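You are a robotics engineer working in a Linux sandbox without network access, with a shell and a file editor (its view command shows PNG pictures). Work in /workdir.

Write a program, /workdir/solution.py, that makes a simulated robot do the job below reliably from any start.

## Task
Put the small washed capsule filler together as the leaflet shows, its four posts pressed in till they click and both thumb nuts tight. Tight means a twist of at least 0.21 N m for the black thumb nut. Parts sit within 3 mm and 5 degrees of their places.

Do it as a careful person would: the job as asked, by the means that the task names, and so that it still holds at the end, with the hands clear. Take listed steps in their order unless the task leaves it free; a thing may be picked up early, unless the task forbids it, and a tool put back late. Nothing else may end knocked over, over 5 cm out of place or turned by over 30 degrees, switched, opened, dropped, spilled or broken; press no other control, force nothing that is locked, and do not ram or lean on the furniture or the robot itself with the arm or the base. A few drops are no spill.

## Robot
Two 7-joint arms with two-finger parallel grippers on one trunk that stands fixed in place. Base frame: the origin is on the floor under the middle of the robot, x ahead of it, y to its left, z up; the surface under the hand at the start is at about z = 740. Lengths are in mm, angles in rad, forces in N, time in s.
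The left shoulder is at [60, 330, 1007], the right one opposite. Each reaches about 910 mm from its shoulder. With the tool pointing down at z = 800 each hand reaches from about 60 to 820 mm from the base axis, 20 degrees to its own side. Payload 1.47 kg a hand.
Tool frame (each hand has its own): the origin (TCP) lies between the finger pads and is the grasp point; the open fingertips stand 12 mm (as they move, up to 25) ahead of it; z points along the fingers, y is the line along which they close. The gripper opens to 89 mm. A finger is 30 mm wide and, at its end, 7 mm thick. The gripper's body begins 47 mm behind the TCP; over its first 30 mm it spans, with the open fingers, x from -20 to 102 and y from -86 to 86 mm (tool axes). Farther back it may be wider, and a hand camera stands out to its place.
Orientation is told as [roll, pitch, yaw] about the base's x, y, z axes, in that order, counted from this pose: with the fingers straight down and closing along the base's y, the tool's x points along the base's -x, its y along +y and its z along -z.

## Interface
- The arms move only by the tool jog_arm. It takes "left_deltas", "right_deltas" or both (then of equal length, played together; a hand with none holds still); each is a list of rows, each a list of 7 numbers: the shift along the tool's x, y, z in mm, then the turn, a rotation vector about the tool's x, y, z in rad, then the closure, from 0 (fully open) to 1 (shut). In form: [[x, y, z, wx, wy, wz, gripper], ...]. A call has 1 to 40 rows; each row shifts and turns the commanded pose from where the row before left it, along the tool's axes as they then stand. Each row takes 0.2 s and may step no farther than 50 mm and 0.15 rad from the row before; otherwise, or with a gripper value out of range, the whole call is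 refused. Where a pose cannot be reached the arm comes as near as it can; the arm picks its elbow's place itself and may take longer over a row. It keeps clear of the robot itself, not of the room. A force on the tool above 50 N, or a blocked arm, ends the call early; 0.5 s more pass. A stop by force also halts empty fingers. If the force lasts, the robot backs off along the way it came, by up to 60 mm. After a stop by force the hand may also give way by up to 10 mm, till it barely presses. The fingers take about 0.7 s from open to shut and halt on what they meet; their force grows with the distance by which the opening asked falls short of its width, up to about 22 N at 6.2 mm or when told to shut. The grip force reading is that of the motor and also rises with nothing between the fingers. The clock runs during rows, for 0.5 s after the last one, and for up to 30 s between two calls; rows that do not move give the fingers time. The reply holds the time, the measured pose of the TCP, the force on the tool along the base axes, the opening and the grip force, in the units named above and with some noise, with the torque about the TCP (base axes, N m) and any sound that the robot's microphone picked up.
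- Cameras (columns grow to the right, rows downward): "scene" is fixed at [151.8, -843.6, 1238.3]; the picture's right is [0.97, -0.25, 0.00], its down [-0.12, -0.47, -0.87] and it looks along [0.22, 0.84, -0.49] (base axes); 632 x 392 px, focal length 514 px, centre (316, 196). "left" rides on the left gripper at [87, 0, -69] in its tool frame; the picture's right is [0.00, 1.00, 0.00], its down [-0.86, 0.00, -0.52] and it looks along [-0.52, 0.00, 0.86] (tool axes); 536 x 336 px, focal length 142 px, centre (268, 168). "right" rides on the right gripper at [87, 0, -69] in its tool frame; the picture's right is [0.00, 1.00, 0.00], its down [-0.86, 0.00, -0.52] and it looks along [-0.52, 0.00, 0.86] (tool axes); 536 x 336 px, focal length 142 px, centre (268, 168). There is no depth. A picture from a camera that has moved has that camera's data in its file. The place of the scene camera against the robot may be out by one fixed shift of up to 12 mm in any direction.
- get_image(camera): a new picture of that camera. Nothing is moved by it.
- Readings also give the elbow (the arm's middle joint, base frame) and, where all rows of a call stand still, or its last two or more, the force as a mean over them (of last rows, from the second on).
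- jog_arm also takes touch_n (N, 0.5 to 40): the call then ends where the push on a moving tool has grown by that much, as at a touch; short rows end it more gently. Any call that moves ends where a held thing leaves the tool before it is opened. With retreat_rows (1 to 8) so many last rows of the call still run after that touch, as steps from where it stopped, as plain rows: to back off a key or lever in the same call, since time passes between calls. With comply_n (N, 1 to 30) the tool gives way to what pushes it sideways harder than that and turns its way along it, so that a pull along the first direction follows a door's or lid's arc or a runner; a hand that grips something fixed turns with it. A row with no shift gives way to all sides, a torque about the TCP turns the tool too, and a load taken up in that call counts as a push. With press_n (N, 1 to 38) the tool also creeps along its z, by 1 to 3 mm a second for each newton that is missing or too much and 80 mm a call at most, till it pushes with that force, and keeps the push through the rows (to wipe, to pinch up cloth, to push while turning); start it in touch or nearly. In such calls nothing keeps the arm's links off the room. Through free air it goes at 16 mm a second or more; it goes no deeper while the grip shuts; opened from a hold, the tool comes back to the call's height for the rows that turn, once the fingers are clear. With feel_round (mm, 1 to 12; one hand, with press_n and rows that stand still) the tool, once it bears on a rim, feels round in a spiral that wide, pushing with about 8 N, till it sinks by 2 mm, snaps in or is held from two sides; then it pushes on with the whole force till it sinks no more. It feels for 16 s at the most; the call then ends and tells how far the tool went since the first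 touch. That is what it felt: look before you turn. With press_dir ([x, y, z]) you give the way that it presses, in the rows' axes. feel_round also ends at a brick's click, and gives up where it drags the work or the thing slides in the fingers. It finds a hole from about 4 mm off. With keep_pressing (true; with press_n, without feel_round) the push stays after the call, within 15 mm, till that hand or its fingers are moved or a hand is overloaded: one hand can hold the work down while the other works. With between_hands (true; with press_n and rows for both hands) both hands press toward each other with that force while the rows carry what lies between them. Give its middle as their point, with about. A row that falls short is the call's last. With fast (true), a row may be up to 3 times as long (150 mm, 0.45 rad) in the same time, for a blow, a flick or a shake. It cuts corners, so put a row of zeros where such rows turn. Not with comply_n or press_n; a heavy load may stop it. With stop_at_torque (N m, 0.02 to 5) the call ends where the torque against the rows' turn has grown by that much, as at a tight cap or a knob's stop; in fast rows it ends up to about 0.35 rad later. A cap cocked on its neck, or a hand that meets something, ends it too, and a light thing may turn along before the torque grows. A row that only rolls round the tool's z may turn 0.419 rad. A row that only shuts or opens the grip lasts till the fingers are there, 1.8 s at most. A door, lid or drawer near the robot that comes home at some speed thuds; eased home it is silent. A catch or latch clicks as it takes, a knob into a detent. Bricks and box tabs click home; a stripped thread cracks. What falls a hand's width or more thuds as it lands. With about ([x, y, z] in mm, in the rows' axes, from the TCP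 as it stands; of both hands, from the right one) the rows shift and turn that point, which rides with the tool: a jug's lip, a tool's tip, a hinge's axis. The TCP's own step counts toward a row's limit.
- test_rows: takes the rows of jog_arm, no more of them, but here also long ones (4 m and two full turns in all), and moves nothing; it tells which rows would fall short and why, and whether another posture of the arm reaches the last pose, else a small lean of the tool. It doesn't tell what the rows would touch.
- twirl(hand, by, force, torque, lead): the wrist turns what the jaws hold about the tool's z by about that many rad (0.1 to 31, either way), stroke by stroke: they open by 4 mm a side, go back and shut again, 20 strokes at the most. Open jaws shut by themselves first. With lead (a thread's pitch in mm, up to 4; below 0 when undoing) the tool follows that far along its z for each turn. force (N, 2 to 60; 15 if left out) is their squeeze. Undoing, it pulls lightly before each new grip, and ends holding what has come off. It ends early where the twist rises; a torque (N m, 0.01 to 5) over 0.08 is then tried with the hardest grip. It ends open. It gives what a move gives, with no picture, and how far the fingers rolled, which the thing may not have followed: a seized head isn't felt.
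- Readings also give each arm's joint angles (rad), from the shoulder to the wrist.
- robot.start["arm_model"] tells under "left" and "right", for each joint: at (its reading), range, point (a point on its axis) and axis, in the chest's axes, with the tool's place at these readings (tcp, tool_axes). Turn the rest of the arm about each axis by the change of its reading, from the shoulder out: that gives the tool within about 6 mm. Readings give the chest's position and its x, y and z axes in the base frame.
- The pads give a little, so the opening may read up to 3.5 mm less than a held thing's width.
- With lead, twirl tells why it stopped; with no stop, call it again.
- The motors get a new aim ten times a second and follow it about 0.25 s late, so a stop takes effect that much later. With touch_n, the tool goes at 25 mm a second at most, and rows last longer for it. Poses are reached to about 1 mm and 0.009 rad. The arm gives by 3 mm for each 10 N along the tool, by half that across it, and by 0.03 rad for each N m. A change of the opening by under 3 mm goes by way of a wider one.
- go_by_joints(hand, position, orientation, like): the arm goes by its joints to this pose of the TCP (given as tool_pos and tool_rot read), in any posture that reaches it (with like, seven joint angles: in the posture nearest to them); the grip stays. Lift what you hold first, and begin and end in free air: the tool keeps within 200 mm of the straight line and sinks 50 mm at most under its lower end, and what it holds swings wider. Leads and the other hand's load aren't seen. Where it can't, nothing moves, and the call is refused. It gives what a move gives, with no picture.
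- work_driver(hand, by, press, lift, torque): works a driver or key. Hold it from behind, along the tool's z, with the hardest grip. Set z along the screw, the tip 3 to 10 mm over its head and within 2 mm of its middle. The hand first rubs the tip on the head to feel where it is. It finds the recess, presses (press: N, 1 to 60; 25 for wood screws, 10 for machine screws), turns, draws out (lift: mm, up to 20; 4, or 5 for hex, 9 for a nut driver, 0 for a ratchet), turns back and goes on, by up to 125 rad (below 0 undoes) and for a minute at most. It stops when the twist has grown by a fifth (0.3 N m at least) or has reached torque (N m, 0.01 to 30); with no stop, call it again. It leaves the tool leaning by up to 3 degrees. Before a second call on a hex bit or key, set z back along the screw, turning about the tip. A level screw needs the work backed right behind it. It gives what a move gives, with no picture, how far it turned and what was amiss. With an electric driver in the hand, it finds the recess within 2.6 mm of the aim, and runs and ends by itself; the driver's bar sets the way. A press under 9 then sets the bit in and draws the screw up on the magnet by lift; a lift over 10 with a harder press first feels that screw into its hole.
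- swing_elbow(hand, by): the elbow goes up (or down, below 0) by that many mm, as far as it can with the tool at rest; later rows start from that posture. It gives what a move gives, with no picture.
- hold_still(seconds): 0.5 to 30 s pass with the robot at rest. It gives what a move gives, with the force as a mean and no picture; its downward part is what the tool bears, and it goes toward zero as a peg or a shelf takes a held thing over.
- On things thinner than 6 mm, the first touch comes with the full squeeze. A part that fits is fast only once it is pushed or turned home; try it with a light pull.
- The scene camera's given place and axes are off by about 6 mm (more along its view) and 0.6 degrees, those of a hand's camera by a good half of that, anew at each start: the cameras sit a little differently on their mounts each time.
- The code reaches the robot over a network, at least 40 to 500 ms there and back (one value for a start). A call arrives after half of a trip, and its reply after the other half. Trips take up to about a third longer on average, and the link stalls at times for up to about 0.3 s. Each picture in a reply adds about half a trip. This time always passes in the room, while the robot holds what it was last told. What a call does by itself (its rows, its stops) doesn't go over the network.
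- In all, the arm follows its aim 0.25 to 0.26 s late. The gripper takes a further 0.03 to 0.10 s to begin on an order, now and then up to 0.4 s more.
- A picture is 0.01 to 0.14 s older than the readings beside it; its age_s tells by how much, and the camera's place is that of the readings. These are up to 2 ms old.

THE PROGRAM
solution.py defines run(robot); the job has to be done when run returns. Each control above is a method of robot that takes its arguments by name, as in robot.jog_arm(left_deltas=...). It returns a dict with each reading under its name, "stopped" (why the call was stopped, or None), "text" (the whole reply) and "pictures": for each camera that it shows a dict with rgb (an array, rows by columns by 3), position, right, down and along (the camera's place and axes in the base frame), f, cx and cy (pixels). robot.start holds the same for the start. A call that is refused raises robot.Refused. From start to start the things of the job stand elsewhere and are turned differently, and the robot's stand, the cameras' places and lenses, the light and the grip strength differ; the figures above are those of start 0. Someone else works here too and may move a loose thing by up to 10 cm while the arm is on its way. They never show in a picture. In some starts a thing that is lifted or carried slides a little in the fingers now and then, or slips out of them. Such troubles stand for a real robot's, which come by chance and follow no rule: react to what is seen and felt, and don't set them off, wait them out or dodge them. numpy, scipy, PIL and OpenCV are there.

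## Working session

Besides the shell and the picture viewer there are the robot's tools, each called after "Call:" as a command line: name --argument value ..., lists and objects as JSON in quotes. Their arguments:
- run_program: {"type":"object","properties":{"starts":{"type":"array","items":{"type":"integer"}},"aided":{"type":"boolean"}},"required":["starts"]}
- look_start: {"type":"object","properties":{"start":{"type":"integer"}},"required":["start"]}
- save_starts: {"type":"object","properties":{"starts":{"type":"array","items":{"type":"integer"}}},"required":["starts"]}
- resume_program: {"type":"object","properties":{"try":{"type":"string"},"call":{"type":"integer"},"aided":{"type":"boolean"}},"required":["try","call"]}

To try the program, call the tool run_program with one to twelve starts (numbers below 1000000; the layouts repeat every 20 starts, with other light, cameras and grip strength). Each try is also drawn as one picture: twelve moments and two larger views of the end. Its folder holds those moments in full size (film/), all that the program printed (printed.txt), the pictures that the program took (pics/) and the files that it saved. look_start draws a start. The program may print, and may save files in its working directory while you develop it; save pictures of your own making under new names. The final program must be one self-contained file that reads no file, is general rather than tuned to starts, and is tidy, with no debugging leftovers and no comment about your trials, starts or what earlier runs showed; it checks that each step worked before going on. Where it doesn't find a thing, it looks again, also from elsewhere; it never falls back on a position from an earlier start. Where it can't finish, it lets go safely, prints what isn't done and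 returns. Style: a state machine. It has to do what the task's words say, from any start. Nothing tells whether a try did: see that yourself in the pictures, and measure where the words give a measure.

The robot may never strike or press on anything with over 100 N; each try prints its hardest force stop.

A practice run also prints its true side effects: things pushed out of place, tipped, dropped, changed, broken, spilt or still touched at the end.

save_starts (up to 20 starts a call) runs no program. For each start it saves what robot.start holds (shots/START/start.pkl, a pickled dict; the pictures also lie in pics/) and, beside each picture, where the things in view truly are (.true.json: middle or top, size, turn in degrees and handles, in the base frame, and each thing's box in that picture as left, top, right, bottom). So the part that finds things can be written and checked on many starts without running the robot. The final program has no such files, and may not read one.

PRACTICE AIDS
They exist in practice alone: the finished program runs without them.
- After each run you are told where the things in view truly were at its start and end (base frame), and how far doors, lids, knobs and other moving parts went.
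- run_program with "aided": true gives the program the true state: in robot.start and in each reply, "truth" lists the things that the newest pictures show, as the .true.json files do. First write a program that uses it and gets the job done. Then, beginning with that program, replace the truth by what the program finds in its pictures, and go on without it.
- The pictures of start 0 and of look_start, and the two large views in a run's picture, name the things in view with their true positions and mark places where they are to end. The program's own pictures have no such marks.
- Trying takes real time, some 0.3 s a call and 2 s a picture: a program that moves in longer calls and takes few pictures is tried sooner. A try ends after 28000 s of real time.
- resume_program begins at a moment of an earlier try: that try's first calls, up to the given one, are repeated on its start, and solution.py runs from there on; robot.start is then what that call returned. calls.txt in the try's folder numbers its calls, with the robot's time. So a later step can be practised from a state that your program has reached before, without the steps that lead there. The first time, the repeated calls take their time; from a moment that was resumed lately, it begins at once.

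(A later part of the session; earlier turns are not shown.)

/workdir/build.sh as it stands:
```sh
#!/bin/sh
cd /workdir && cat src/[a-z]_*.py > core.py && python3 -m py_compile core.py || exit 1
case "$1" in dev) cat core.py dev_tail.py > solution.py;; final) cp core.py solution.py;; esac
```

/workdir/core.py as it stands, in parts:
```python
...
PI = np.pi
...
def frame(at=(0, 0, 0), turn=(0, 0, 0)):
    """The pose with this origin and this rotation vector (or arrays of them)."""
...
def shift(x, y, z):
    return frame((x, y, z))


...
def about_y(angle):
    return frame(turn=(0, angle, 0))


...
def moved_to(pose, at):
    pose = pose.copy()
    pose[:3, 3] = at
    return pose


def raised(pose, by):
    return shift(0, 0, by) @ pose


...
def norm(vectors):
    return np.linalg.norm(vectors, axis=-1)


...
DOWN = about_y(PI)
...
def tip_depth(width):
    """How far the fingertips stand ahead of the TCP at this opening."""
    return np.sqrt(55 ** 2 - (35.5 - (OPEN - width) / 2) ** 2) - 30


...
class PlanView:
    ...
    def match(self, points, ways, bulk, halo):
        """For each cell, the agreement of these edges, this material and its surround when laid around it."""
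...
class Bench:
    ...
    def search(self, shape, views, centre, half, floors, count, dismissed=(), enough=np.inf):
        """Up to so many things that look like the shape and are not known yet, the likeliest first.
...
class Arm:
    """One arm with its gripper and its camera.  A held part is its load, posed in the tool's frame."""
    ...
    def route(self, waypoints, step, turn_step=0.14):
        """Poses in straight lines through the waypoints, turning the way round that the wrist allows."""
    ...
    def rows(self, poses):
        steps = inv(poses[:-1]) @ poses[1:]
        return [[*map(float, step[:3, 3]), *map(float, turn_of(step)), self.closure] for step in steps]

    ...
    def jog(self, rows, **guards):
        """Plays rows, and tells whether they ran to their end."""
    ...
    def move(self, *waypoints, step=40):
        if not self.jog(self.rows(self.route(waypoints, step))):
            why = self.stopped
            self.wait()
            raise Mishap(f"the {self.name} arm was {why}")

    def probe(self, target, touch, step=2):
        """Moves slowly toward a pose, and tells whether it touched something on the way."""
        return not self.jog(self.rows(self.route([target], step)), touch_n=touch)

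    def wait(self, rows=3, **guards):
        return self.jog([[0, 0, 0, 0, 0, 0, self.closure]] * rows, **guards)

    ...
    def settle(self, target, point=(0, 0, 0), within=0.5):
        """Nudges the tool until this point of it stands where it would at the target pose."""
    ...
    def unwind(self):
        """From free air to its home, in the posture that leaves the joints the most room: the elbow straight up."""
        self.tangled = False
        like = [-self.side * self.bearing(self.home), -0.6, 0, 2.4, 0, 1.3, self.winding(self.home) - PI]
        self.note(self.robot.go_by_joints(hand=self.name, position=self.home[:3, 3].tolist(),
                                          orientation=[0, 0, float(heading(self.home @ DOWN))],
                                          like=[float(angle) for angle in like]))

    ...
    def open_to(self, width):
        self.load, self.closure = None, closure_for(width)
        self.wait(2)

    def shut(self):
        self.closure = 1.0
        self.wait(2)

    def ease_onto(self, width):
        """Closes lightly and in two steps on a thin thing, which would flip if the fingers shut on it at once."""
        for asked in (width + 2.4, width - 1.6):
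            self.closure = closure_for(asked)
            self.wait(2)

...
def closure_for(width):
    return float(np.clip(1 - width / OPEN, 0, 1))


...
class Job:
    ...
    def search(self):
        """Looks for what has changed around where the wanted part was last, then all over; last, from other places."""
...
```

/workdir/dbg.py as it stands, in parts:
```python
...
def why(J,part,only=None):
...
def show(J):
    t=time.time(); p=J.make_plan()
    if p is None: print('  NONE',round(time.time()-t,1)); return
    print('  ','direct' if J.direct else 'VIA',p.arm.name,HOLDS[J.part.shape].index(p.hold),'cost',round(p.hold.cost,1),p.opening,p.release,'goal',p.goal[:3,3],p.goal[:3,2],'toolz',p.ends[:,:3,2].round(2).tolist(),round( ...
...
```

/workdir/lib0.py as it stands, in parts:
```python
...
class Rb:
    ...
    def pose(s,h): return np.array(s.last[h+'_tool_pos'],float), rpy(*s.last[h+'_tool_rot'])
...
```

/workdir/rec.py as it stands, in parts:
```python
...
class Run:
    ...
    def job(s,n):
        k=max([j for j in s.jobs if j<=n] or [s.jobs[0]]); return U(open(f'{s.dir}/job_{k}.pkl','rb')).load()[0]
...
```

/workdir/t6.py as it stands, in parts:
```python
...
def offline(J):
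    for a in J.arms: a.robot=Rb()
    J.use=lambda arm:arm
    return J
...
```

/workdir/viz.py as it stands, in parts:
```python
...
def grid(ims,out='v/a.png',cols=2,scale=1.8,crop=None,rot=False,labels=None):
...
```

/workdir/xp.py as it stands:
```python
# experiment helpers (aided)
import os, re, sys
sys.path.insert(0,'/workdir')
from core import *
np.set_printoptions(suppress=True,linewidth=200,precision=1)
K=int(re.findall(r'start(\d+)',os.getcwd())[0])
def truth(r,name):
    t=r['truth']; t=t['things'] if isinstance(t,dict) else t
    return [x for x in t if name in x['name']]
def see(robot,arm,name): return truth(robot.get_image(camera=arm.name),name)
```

```bash
cd /workdir && ./build.sh dev && cat > solution.py <<'E'
from xp import *
def run(robot):
    arm=Arm(robot,'left'); Arm(robot,'right').unwind(); arm.unwind()
    def tool(at,yaw,w=0,lean=0): return frame(at,(0,0,yaw))@about_y(lean)@DOWN@shift(0,0,-tip_depth(w))
    def where(name,near):
        c=see(robot,arm,name); 
        if not c: return None
        x=min(c,key=lambda x:norm((np.array(x['centre'])-near)[:2])); return np.array(x['centre'],float),x['yaw'],x['tilt']
    def goto(t): arm.move(moved_to(arm.pose,(*arm.pose[:2,3],900)),moved_to(t,(*t[:2,3],900))); arm.move(raised(t,25),step=15); arm.settle(raised(t,25))
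    def drag(name,top,yaw,way,w=0,force=4):
        arm.closure=closure_for(w); t=tool(top,yaw,w); goto(t); a=where(name,top)
        hit=arm.probe(raised(t,-4),touch=2); z=arm.pose[2,3]-t[2,3]; p0=arm.pose[:3,3].copy()
        ok=arm.jog(arm.rows(arm.route([shift(*way,0)@arm.pose],4)),press_n=force); d=arm.pose[:3,3]-p0; st=arm.stopped
        arm.move(raised(arm.pose,40),step=8); b=where(name,top+np.array([*way,0]))
        print(name,'hit',hit,round(z,1),'tool',d,st[:60],'|',a,'->',b)
        return b
    drag('nut',np.array([346,-38,768.]),1.5,(0,-30))
    b=drag('ejector',np.array([537,313,757.]),np.radians(-17),(-6,-15),44)
    # washer to the board
    arm.closure=closure_for(26); t=tool((447,-155,757),0.39+PI/4,14.6); goto(t); arm.probe(t,4); arm.ease_onto(14.6); arm.move(raised(arm.pose,20),step=4)
    t=tool((350,90,754),0.39+PI/4,14.6); goto(t); arm.move(t,step=5); arm.open_to(30); arm.move(raised(arm.pose,40)); w=where('washer',np.array([350,90,0]))
    print('washer',w)
    for way,f in (((0,30),4),((0,-30),2),((15,15),8)):
        if w: w=drag('washer',w[0]+(0,0,0.8),1.5,way,0,f)
    # post to the board
    arm.closure=closure_for(26); t=tool((345,-155,825),1.5,10); goto(t); arm.probe(t,4); arm.shut(); arm.move(raised(arm.pose,40),step=7)
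    t=tool((360,150,812),PI/2,10,0.9); goto(t); arm.move(t,step=5); arm.open_to(40); arm.move(raised(arm.pose,60)); arm.wait(5); p=where('post',np.array([360,110,0])); print('post',p)
    for way in ((0,-25),(0,25),(12,0)):
        if p and p[2]>80: p=drag('post',p[0]+(0,0,5),PI/2,way)
E
```

```text
(no output)
```

Call:
run_program --starts '[0]' --aided true

```text
start 0: the program crashed; ended at 0 s after 0 calls; force stops 0; side effects: none; picture: runs/031_start0/film.png
truly, at the start (base frame, mm): coil spring middle [447.0, -358.0, 750.0], turned -159.0 degrees; coil spring middle [452.0, -269.0, 762.0], turned 39.0 degrees; coil spring middle [574.0, -269.0, 750.0], turned -166.0 degrees; coil spring middle [344.0, 12.0, 762.0], turned -73.0 degrees; ejector plate middle [537.0, 313.0, 760.0], turned -17.0 degrees; long hole plate middle [285.0, 10.0, 770.0], turned -90.0 degrees; small middle plate middle [275.0, 235.0, 768.0], turned -90.0 degrees; small capping plate middle [377.0, 235.0, 769.0], turned -90.0 degrees; small guard frame middle [344.0, -374.0, 752.0], turned -135.0 degrees; steel washer middle [447.0, -155.0, 761.0], turned -90.0 degrees; steel washer middle [447.0, -195.0, 761.0], turned -90.0 degrees; small blue tamper middle [510.0, -215.0, 770.0], turned -90.0 degrees; white scraper card middle [525.0, 10.0, 779.0], turned -90.0 degrees; guide post middle [345.0, -155.0, 795.0], turned -90.0 degrees; guide post middle [345.0, -195.0, 795.0], turned -90.0 degrees; guide post middle [345.0, -235.0, 795.0], turned -90.0 degrees
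truly, at the end (base frame, mm): coil spring middle [447.0, -358.0, 750.0], turned -159.0 degrees; coil spring middle [452.0, -269.0, 762.0], turned 39.0 degrees; coil spring middle [574.0, -269.0, 750.0], turned -166.0 degrees; coil spring middle [344.0, 12.0, 762.0], turned -73.0 degrees; ejector plate middle [537.0, 313.0, 760.0], turned -17.0 degrees; long hole plate middle [285.0, 10.0, 770.0], turned -90.0 degrees; small middle plate middle [275.0, 235.0, 768.0], turned -90.0 degrees; small capping plate middle [377.0, 235.0, 769.0], turned -90.0 degrees; small guard frame middle [344.0, -374.0, 752.0], turned -135.0 degrees; steel washer middle [447.0, -155.0, 761.0], turned -90.0 degrees; steel washer middle [447.0, -195.0, 761.0], turned -90.0 degrees; small blue tamper middle [510.0, -215.0, 770.0], turned -90.0 degrees; white scraper card middle [525.0, 10.0, 779.0], turned -90.0 degrees; guide post middle [345.0, -155.0, 795.0], turned -90.0 degrees; guide post middle [345.0, -195.0, 795.0], turned -90.0 degrees; guide post middle [345.0, -235.0, 795.0], turned -90.0 degrees
Traceback (most recent call last):
  File "solution.py", line 1, in <module>
    from xp import *
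ModuleNotFoundError: No module named 'xp'
```

```bash
cd /workdir && sed -i '1s/.*/import sys; sys.path.insert(0,"\/workdir")\nfrom xp import */' solution.py && head -3 solution.py
```

```text
import sys; sys.path.insert(0,"/workdir")
from xp import *
def run(robot):
```

Call:
run_program --starts '[0]' --aided true

```text
start 0: the program ran to its end; ended at 145 s after 97 calls; force stops 0; side effects: none; picture: runs/032_start0/film.png
truly, at the start (base frame, mm): coil spring middle [447.0, -358.0, 750.0], turned -159.0 degrees; coil spring middle [452.0, -269.0, 762.0], turned 39.0 degrees; coil spring middle [574.0, -269.0, 750.0], turned -166.0 degrees; coil spring middle [344.0, 12.0, 762.0], turned -73.0 degrees; ejector plate middle [537.0, 313.0, 760.0], turned -17.0 degrees; long hole plate middle [285.0, 10.0, 770.0], turned -90.0 degrees; small middle plate middle [275.0, 235.0, 768.0], turned -90.0 degrees; small capping plate middle [377.0, 235.0, 769.0], turned -90.0 degrees; small guard frame middle [344.0, -374.0, 752.0], turned -135.0 degrees; steel washer middle [447.0, -155.0, 761.0], turned -90.0 degrees; steel washer middle [447.0, -195.0, 761.0], turned -90.0 degrees; small blue tamper middle [510.0, -215.0, 770.0], turned -90.0 degrees; white scraper card middle [525.0, 10.0, 779.0], turned -90.0 degrees; guide post middle [345.0, -155.0, 795.0], turned -90.0 degrees; guide post middle [345.0, -195.0, 795.0], turned -90.0 degrees; guide post middle [345.0, -235.0, 795.0], turned -90.0 degrees
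truly, at the end (base frame, mm): coil spring middle [447.0, -358.0, 750.0], turned -159.0 degrees; coil spring middle [452.0, -269.0, 762.0], turned 39.0 degrees; coil spring middle [574.0, -269.0, 750.0], turned -166.0 degrees; coil spring middle [344.0, 12.0, 762.0], turned -73.0 degrees; ejector plate middle [532.0, 302.0, 760.0], turned -17.0 degrees; long hole plate middle [285.0, 10.0, 770.0], turned -90.0 degrees; small middle plate middle [275.0, 235.0, 768.0], turned -90.0 degrees; small capping plate middle [377.0, 237.0, 769.0], turned -91.0 degrees; small guard frame middle [344.0, -374.0, 752.0], turned -135.0 degrees; steel washer middle [337.0, 149.0, 753.0], turned -99.0 degrees; steel washer middle [447.0, -195.0, 761.0], turned -90.0 degrees; small blue tamper middle [510.0, -215.0, 770.0], turned -90.0 degrees; white scraper card middle [525.0, 10.0, 779.0], turned -90.0 degrees; guide post middle [362.0, 139.0, 772.0], turned -36.0 degrees; guide post middle [345.0, -195.0, 795.0], turned -90.0 degrees; guide post middle [345.0, -235.0, 795.0], turned -90.0 degrees
nut hit True 0.1 tool [ -0.3 -29.4  -1.2]  | None -> None
ejector hit True 0.4 tool [ -6.1 -15.4  -0.4]  | (array([537., 313., 760.]), -17.0, 0) -> (array([532., 302., 760.]), -17.0, 0)
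washer (array([348.,  90., 753.]), -90.0, 0)
washer hit True -0.3 tool [-0.1 30.8 -1.2]  | (array([348.,  90., 753.]), -90.0, 0) -> (array([347.,  89., 753.]), -99.0, 0)
washer hit True -0.1 tool [ -0.2 -28.8  -0.5]  | (array([347.,  89., 753.]), -99.0, 0) -> (array([347.,  89., 753.]), -99.0, 0)
washer hit True -1.7 tool [12.9 11.9  0. ]  | (array([337., 149., 753.]), -99.0, 0) -> (array([337., 149., 753.]), -99.0, 0)
post (array([362., 139., 772.]), -36.0, 66)
```

```bash
cd /workdir && ls runs/032_start0/pics | head -40 && python3 - <<'E'
import glob,cv2
from viz import grid
fs=sorted(glob.glob('runs/032_start0/pics/*_left.png'))
ims=[cv2.imread(f)[...,::-1] for f in fs]
print(len(ims),fs[:3])
grid([ims[i] for i in (1,2,5,6,7,8)],'v/a.png',3,1)
E
```

```text
000_left.json
000_left.png
000_right.json
000_right.png
000_scene.json
000_scene.png
014_left.json
014_left.png
019_left.json
019_left.png
026_left.json
026_left.png
031_left.json
031_left.png
054_left.json
054_left.png
061_left.json
061_left.png
066_left.json
066_left.png
075_left.json
075_left.png
080_left.json
080_left.png
090_left.json
090_left.png
095_left.json
095_left.png
119_left.json
119_left.png
13 ['runs/032_start0/pics/000_left.png', 'runs/032_start0/pics/014_left.png', 'runs/032_start0/pics/019_left.png']
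```

View /workdir/v/a.png

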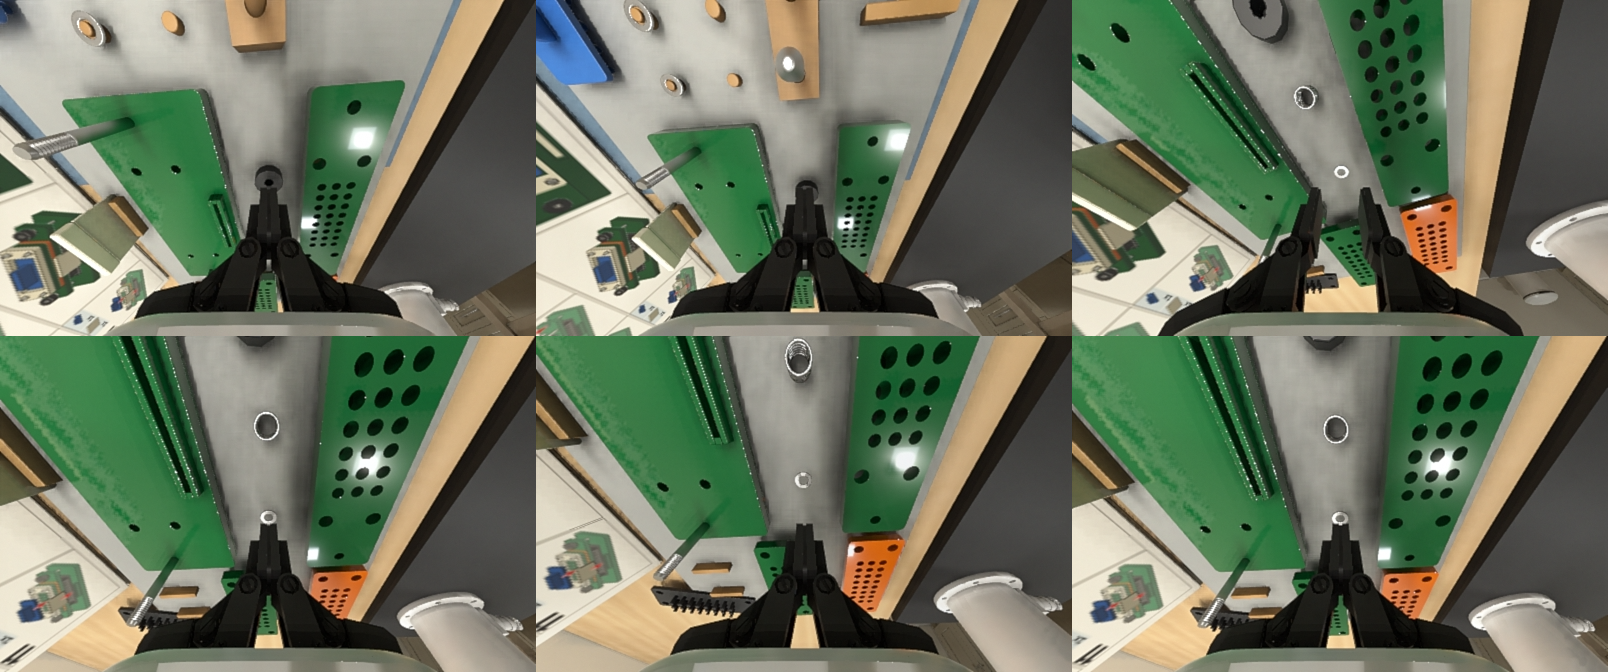

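```bash
cd /workdir && for d in runs/029_start16 runs/030_*; do grep -B3 "MISHAP.*cannot be taken" $d/log.txt | grep "confirm" | awk -v d=${d#runs/} '{k=$5 $6 ; if (k!=p || $1-0>q+200) print d, $0; p=k}' | cut -c1-170; done; cat t6.py | head -30
```

```text
029_start16 [449 668s]   confirm True thumb nut m1.11 [ 562.67 -193.7   754.21] yaw-16.9 tilt85.5 
030_start2002 [1244 2448s]   confirm True washer m0.73 [ 359.36 -232.74  768.67] yaw-3.1 tilt90.1 
030_start2002 [1256 2478s]   confirm True washer m0.67 [ 359.36 -232.74  770.83] yaw-3.1 tilt90.1 
030_start2002 [1313 2608s]   confirm True washer m1.09 [441.91 -85.11 753.12] yaw-5.0 tilt0.1 err[-0.09  0.89  0.12] true tilt 180
030_start2002 [1331 2640s]   confirm True washer m0.76 [441.63 -85.34 753.17] yaw21.1 tilt0.0 err[-0.37  0.66  0.17] true tilt 180
030_start2002 [1349 2682s]   confirm True washer m0.93 [441.49 -85.22 753.9 ] yaw-102.7 tilt16.3 err[-0.51  0.78  0.9 ] true tilt 180
030_start2002 [1594 2995s]   confirm True thumb nut m0.83 [ 310.08 -240.39  760.56] yaw129.9 tilt179.9 
030_start2004 [690 1110s]   confirm True washer m1.38 [547.44  15.06 808.42] yaw3.8 tilt0.0 err[-0.56  0.06  0.42] true tilt 180
030_start2004 [702 1145s]   confirm True washer m1.31 [547.41  15.2  807.97] yaw2.4 tilt0.0 err[-0.59  0.2  -0.03] true tilt 180
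030_start2004 [714 1178s]   confirm True washer m1.42 [547.27  15.05 807.89] yaw10.0 tilt0.1 err[-0.73  0.05 -0.11] true tilt 180
030_start2004 [726 1214s]   confirm True washer m1.49 [547.38  15.25 808.14] yaw-2.4 tilt0.0 err[-0.62  0.25  0.14] true tilt 180
030_start2004 [738 1248s]   confirm True washer m1.29 [547.34  15.1  808.67] yaw5.0 tilt0.0 err[-0.66  0.1   0.67] true tilt 180
030_start2004 [750 1284s]   confirm True washer m1.24 [547.32  14.91 808.12] yaw-40.2 tilt0.1 err[-0.68 -0.09  0.12] true tilt 180
030_start2004 [762 1312s]   confirm True washer m1.53 [547.26  15.15 808.05] yaw9.1 tilt0.0 err[-0.74  0.15  0.05] true tilt 180
030_start2004 [774 1336s]   confirm True washer m1.38 [547.22  15.01 807.73] yaw17.0 tilt0.0 err[-0.78  0.01 -0.27] true tilt 180
030_start2004 [786 1361s]   confirm True washer m1.39 [547.29  15.01 807.74] yaw-4.9 tilt0.0 err[-0.71  0.01 -0.26] true tilt 180
030_start2005 [342 506s]   confirm True spring m1.02 [656.24  -8.72 747.5 ] yaw2.3 tilt90.0 err[ 0.24 -0.72  0.5 ] true tilt 90
030_start2005 [359 565s]   confirm True spring m1.00 [654.75  -8.18 747.5 ] yaw1.3 tilt90.0 err[-1.25 -0.18  0.5 ] true tilt 90
030_start2005 [373 608s]   confirm True spring m0.96 [655.41  -7.78 747.5 ] yaw0.9 tilt90.0 err[-0.59  0.22  0.5 ] true tilt 90
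030_start2005 [391 684s]   confirm True spring m0.88 [656.36  -8.27 747.5 ] yaw-0.1 tilt90.0 err[ 0.36 -0.27  0.5 ] true tilt 90
030_start2005 [404 726s]   confirm True spring m0.95 [656.36  -8.27 747.5 ] yaw-0.1 tilt90.0 err[ 0.36 -0.27  0.5 ] true tilt 90
030_start2005 [421 791s]   confirm True spring m0.97 [654.85  -8.26 747.15] yaw-0.8 tilt90.0 err[-1.15 -0.26  0.15] true tilt 90
030_start2005 [437 834s]   confirm True spring m1.03 [654.74  -8.17 747.09] yaw-0.7 tilt90.0 err[-1.26 -0.17  0.09] true tilt 90
030_start2005 [452 878s]   confirm True spring m0.98 [655.76  -8.82 747.38] yaw1.5 tilt90.0 err[-0.24 -0.82  0.38] true tilt 90
030_start2005 [467 922s]   confirm True spring m0.96 [654.86  -7.92 747.07] yaw0.6 tilt90.0 err[-1.14  0.08  0.07] true tilt 90
030_start2005 [483 967s]   confirm True spring m0.92 [655.89  -8.31 746.76] yaw0.0 tilt89.9 err[-0.11 -0.31 -0.24] true tilt 90
030_start2005 [498 1013s]   confirm True spring m0.98 [655.24  -8.33 747.61] yaw-1.0 tilt90.0 err[-0.76 -0.33  0.61] true tilt 90
030_start2005 [513 1056s]   confirm True spring m0.99 [654.69  -8.13 747.5 ] yaw0.5 tilt90.0 err[-1.31 -0.13  0.5 ] true tilt 90
030_start2005 [528 1099s]   confirm True spring m1.00 [656.26  -7.67 747.5 ] yaw-0.7 tilt90.0 err[0.26 0.33 0.5 ] true tilt 90
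030_start2005 [544 1144s]   confirm True spring m0.96 [656.26  -7.67 747.5 ] yaw-0.7 tilt90.0 err[0.26 0.33 0.5 ] true tilt 90
030_start2005 [559 1213s]   confirm True spring m0.91 [655.74  -7.98 747.5 ] yaw0.9 tilt90.0 err[-0.26  0.02  0.5 ] true tilt 90
030_start2005 [574 1255s]   confirm True spring m0.94 [655.1   -8.2  747.16] yaw-1.6 tilt90.0 err[-0.9  -0.2   0.16] true tilt 90
030_start2005 [590 1297s]   confirm True spring m1.00 [654.8   -7.71 747.39] yaw-1.4 tilt90.0 err[-1.2   0.29  0.39] true tilt 90
030_start2005 [605 1340s]   confirm True spring m1.04 [656.3   -8.21 747.5 ] yaw0.0 tilt90.0 err[ 0.3  -0.21  0.5 ] true tilt 90
030_start2005 [623 1418s]   confirm True spring m1.00 [654.49  -8.22 746.89] yaw0.1 tilt90.0 err[-1.51 -0.22 -0.11] true tilt 90
030_start2005 [639 1462s]   confirm True spring m0.90 [656.52  -7.8  747.5 ] yaw179.3 tilt90.0 err[0.52 0.2  0.5 ] true tilt 90
030_start2005 [691 1566s]   confirm True long plate m2.01 [442.18 -83.9  757.57] yaw-179.9 tilt0.1 err[ 0.18  0.1  -0.43] true tilt 0
030_start2005 [1058 2189s]   confirm True capping plate m1.56 [455.53 -71.59 756.97] yaw0.4 tilt0.1 err[-0.47  0.41 -0.03] true tilt 0
030_start2009 [1136 2100s]   confirm True scraper card m0.65 [508.36 -41.81 769.65] yaw176.9 tilt85.8 err[ 2.36 -0.81 -0.35] true tilt 80
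030_start2012 [1112 2438s]   confirm True washer m0.51 [398.29 359.19 752.65] yaw28.0 tilt0.1 
030_start2015 [476 1142s]   confirm True post m0.42 [ 326.94 -178.34  756.8 ] yaw93.7 tilt90.1 err[ 2.94 -0.34 -0.2 ] true tilt 90
030_start2015 [513 1247s]   confirm True post m0.39 [ 294.31 -159.3   777.33] yaw121.2 tilt90.0 
030_start2015 [1075 2432s]   confirm True washer m0.82 [ 444.71 -115.41  806.89] yaw30.8 tilt0.0 err[-0.29 -0.41 -1.11] true tilt 0
030_start2015 [1087 2473s]   confirm True washer m0.94 [ 444.87 -115.32  806.89] yaw-5.4 tilt0.0 
030_start2016 [850 1390s]   confirm True capping plate m1.83 [347.73 -20.36 757.28] yaw2.0 tilt0.1 err[-0.27 -0.36  0.28] true tilt 0
030_start2016 [1062 1931s]   confirm True tamper m0.80 [ 577.63 -294.58  752.21] yaw113.7 tilt170.2 err[ -2.37  -0.58 -12.79] true tilt 8
030_start2016 [1074 1968s]   confirm True tamper m0.71 [ 578.09 -294.39  753.  ] yaw147.3 tilt170.7 err[ -1.91  -0.39 -12.  ] true tilt 8
030_start2016 [1086 2006s]   confirm True tamper m0.97 [ 577.22 -294.06  752.  ] yaw79.6 tilt170.7 err[ -2.78  -0.06 -13.  ] true tilt 8
030_start2016 [1098 2044s]   confirm True tamper m1.12 [ 577.43 -294.23  751.81] yaw82.9 tilt171.2 err[ -2.57  -0.23 -13.19] true tilt 8
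030_start2016 [1110 2081s]   confirm True tamper m0.91 [ 577.38 -294.22  752.74] yaw95.2 tilt171.8 err[ -2.62  -0.22 -12.26] true tilt 8
030_start2016 [1122 2119s]   confirm True tamper m0.90 [ 577.01 -292.7   751.91] yaw24.0 tilt168.5 err[ -2.99   1.3  -13.09] true tilt 8
030_start2016 [1134 2155s]   confirm True tamper m0.83 [ 577.52 -294.8   753.28] yaw134.0 tilt170.5 err[ -2.48  -0.8  -11.72] true tilt 8
030_start2016 [1146 2192s]   confirm True tamper m0.85 [ 577.17 -295.18  751.69] yaw117.1 tilt170.7 err[ -2.83  -1.18 -13.31] true tilt 8
030_start2016 [1158 2230s]   confirm True tamper m0.87 [ 577.3  -294.15  751.57] yaw72.5 tilt171.0 err[ -2.7   -0.15 -13.43] true tilt 8
030_start2016 [1170 2267s]   confirm True tamper m0.84 [ 577.4  -296.02  750.95] yaw-158.5 tilt168.3 err[ -2.6   -2.02 -14.05] true tilt 8
030_start2017 [783 1693s]   confirm True thumb nut m0.86 [ 512.6  -130.97  764.68] yaw55.9 tilt37.7 
030_start2019 [410 785s]   confirm True post m0.45 [ 431.07 -236.22  756.74] yaw97.7 tilt90.3 
030_start2019 [465 926s]   confirm True post m0.48 [ 431.05 -237.25  755.48] yaw97.7 tilt90.1 
030_start2019 [477 963s]   confirm True post m0.54 [ 431.2  -237.    757.51] yaw97.5 tilt90.0 
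030_start2019 [489 1000s]   confirm True post m0.49 [ 431.29 -236.64  756.65] yaw97.5 tilt90.1 
030_start2019 [501 1038s]   confirm True post m0.54 [ 431.47 -236.68  756.99] yaw97.7 tilt90.0 err[ 0.47  0.32 -0.01] true tilt 90
030_start2019 [513 1076s]   confirm True post m0.45 [ 431.36 -237.22  755.67] yaw83.5 tilt90.2 
030_start2019 [828 1669s]   confirm True washer m0.54 [ 498.32 -216.61  752.67] yaw-6.9 tilt0.0 
030_start2019 [884 1787s]   confirm True washer m0.97 [ 468.93 -248.04  752.33] yaw0.1 tilt0.1 err[ 0.93  0.96 -0.67] true tilt 180
030_start2019 [897 1826s]   confirm True washer m1.19 [ 468.83 -248.71  751.44] yaw-14.3 tilt0.0 err[ 0.83  0.29 -1.56] true tilt 180
030_start2019 [911 1863s]   confirm True washer m1.28 [ 469.02 -248.88  751.7 ] yaw-19.0 tilt0.1 err[ 1.02  0.12 -1.3 ] true tilt 180
030_start2019 [923 1886s]   confirm True washer m1.23 [ 468.61 -249.    752.73] yaw-11.1 tilt0.0 err[ 0.61  0.   -0.27] true tilt 180
030_start2019 [935 1915s]   confirm True washer m1.13 [ 468.87 -249.02  752.2 ] yaw-0.8 tilt0.0 err[ 0.87 -0.02 -0.8 ] true tilt 180
030_start2019 [947 1941s]   confirm True washer m1.22 [ 468.87 -249.14  752.89] yaw7.2 tilt0.1 err[ 0.87 -0.14 -0.11] true tilt 180
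030_start2019 [959 1964s]   confirm True washer m1.09 [ 468.78 -249.56  752.26] yaw24.9 tilt0.0 err[ 0.78 -0.56 -0.74] true tilt 180
from rec import *
import time
class Rb:
    Refused=Exception
    def test_rows(s,**k): return {'every row is in reach':1}
def offline(J):
    for a in J.arms: a.robot=Rb()
    J.use=lambda arm:arm
    return J
if __name__=='__main__':
  R=Run('015_start4'); J=offline(R.job(261))
  J.place=[p for p in J.steps[2] if not p.part][0]
  for part in J.loose(SPRING):
    J.part=part; t=time.time(); J.make_plan(); p=J.plan
    print(part.middle,J.direct,p.arm.name,HOLDS[SPRING].index(p.hold),p.opening,p.release,p.goal[:3,3],p.goal[:3,2],p.grasp[:3,3],round(time.time()-t,1))
    if not J.direct:
        J.bench.parts.remove(part); part.pose=p.goal; J.bench.parts.append(part); t=time.time(); J.make_plan(); p=J.plan
        print('  then',J.direct,p.arm.name,HOLDS[SPRING].index(p.hold),p.opening,p.release,p.goal[:3,3],p.ends[:,:3,2],p.ends[:,:3,0],round(time.time()-t,1))
```

```bash
cd /workdir && cat > cases.py <<'E'
from dbg import *
C=[('029_start16',449),('030_start2002',1313),('030_start2002',1594),('030_start2004',690),('030_start2005',342),('030_start2005',691),('030_start2005',1058),('030_start2009',1136),('030_start2015',476),('030_start2015',1075),('030_start2016',850),('030_start2017',783),('030_start2019',410),('030_start2019',884)]
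def case(i):
    r,n=C[i]; R=Run(r); k=min(j for j in R.jobs if j>=n); J=offline(R.job(k)); return J
E
cat > a_.py <<'E'
from cases import *
for i in (1,3,9,13,2,11):
    J=case(i); p=J.part; print(C[i],p.shape.name,(p.middle-J.base.pose[:3,3]).round(),(p.middle-J.bench.board.pose[:3,3]).round(),p.fumbles); why(J,p,3); show(J)
E
OMP_NUM_THREADS=1 python3 a_.py
```

```text
('030_start2002', 1313) washer [  -3. -146.    1.] [  57. -145.   13.] 0
     True -0.6 2 [-30, 0, -47] [442, -52, 819]
     True -6.9 1 [15, -17, 25] [432, -65, 750]
     True -18.9 0 [15, 17, 25] [435, -64, 747]
  NONE 1.9
('030_start2004', 690) washer [  4. -97.  56.] [ 63. -95.  68.] 0
     True 2.6 2 [4, 10, 18] [537, 0, 819]
     True -4.4 1 [15, 17, 25] [555, -6, 806]
     True -16.4 0 [15, 10, 25] [532, 5, 803]
  NONE 2.0
('030_start2015', 1075) washer [  -0. -125.   55.] [  60. -125.   67.] 0
     True 0.3 2 [-15, 17, 25] [462, -116, 807]
     True -10.5 1 [15, 10, 25] [460, -105, 804]
     True -20.5 0 [15, 14, 25] [451, -96, 801]
  NONE 1.9
('030_start2019', 884) washer [ -26. -208.    0.] [  34. -208.   12.] 0
     True 0.8 2 [-15, 17, 25] [468, -265, 752]
     True -10.1 1 [15, 17, 25] [459, -268, 749]
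     True -22.1 0 [15, 17, 25] [459, -268, 746]
  NONE 1.5
('030_start2002', 1594) thumb nut [-134. -301.    9.] [ -75. -300.   21.] 0
     True -4.1 95 [-15, 16, 25] [334, -224, 771]
     True -4.1 94 [15, -16, 25] [334, -224, 771]
  NONE 2.7
('030_start2017', 783) thumb nut [  18. -141.   13.] [  78. -141.   25.] 0
     True -2.9 89 [4, -23, 25] [493, -117, 767]
     True -3.0 90 [0, -23, 25] [493, -117, 768]
     True -3.8 92 [-4, -23, 25] [493, -116, 769]
  NONE 8.9
```

```bash
cd /workdir && python3 - <<'E'
import glob,re
for f in sorted(glob.glob('runs/*/log.txt')):
    L=open(f).read().splitlines()
    for i,l in enumerate(L):
        if 'MISHAP' in l and 'left the fingers' in l and not any('DROP' in x for x in L[max(0,i-4):i]):
            st=[x for x in L[:i] if re.search(r'\] [A-Z_]{4,} ',x) and 'MISHAP' not in x][-1]
            k=max(j for j in range(i) if '] PICK' in L[j])
            shut=[x for x in L[k:i] if ' jog ' in x]
            pos=lambda x:re.search(r'\[ *(-?[\d.]+) +(-?[\d.]+) +(-?[\d.]+) *\]',x[12:]).groups()
            t=lambda x:int(re.match(r'\[\d+ (\d+)s',x).group(1))
            g=[x for x in shut if float(re.search(r' w ([\d.]+)',x).group(1))>3]
            low=min(g,key=lambda x:float(pos(x)[2]))
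            print(f[5:-8],l.split('MISHAP')[1][:28],st.split()[2],'from',pos(low),'last ok',pos(g[-1]),'at',pos(shut[-1]),'dt',t(shut[-1])-t(low), shut[-1].split('{')[-1][:70] if '{' in shut[-1] else '')
E
```

```text
014_start4  the ejector plate left the  SET_DOWN from ('595.8', '524.8', '762.') last ok ('595.6', '526.', '788.5') at ('634.5', '524.5', '786.') dt 3 'stopped': 'stopped in row 7 (left hand): the held thing left the tool
015_start6  the long plate left the fin PICK from ('334.8', '-40.9', '787.') last ok ('334.8', '-40.8', '787.2') at ('335.4', '-40.4', '813.9') dt 3 'stopped': 'stopped in row 4 (right hand): the held thing left the too
017_start4  the middle plate left the f CARRY from ('374.6', '335.7', '785.9') last ok ('375.1', '335.', '814.2') at ('428.4', '163.3', '873.5') dt 4 'stopped': 'stopped in row 7 (left hand): the held thing left the tool
017_start4  the capping plate left the  CARRY from ('477.3', '334.4', '785.4') last ok ('477.', '335.5', '813.9') at ('446.3', '110.2', '893.7') dt 6 'stopped': 'stopped in row 8 (left hand): the held thing left the tool
018_start11  the spring left the fingers CARRY from ('287.4', '-165.6', '766.7') last ok ('287.9', '-165.7', '794.4') at ('526.', '-61.4', '895.8') dt 7 
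018_start15  the post left the fingers CARRY from ('343.9', '-195.1', '832.3') last ok ('344.3', '-194.6', '859.4') at ('398.4', '-0.3', '883.9') dt 5 'stopped': 'stopped in row 8 (right hand): the held thing left the too
029_start11  the spring left the fingers CARRY from ('638.5', '-327.1', '776.2') last ok ('637.8', '-328.7', '802.6') at ('569.9', '-86.8', '908.6') dt 6 'stopped': 'stopped in row 11 (right hand): the held thing left the to
030_start2002  the spring left the fingers CARRY from ('445.', '-274.7', '767.1') last ok ('443.1', '-273.2', '794.9') at ('427.6', '-33.2', '899.') dt 6 'stopped': 'stopped in row 11 (right hand): the held thing left the to
030_start2009  the spring left the fingers CARRY from ('205.7', '55.8', '776.1') last ok ('204.6', '54.7', '803.4') at ('453.4', '32.', '909.7') dt 8 'stopped': 'stopped in row 11 (right hand): the held thing left the to
030_start2017  the thumb nut left the fing CARRY from ('524.2', '-334.', '767.9') last ok ('523.9', '-333.8', '794.') at ('493.6', '-104.1', '876.8') dt 5 
030_start2017  the middle plate left the f CARRY from ('325.4', '234.5', '777.9') last ok ('325.9', '234.9', '805.8') at ('372.3', '84.4', '863.4') dt 6 'stopped': 'stopped in row 7 (right hand): the held thing left the too
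```

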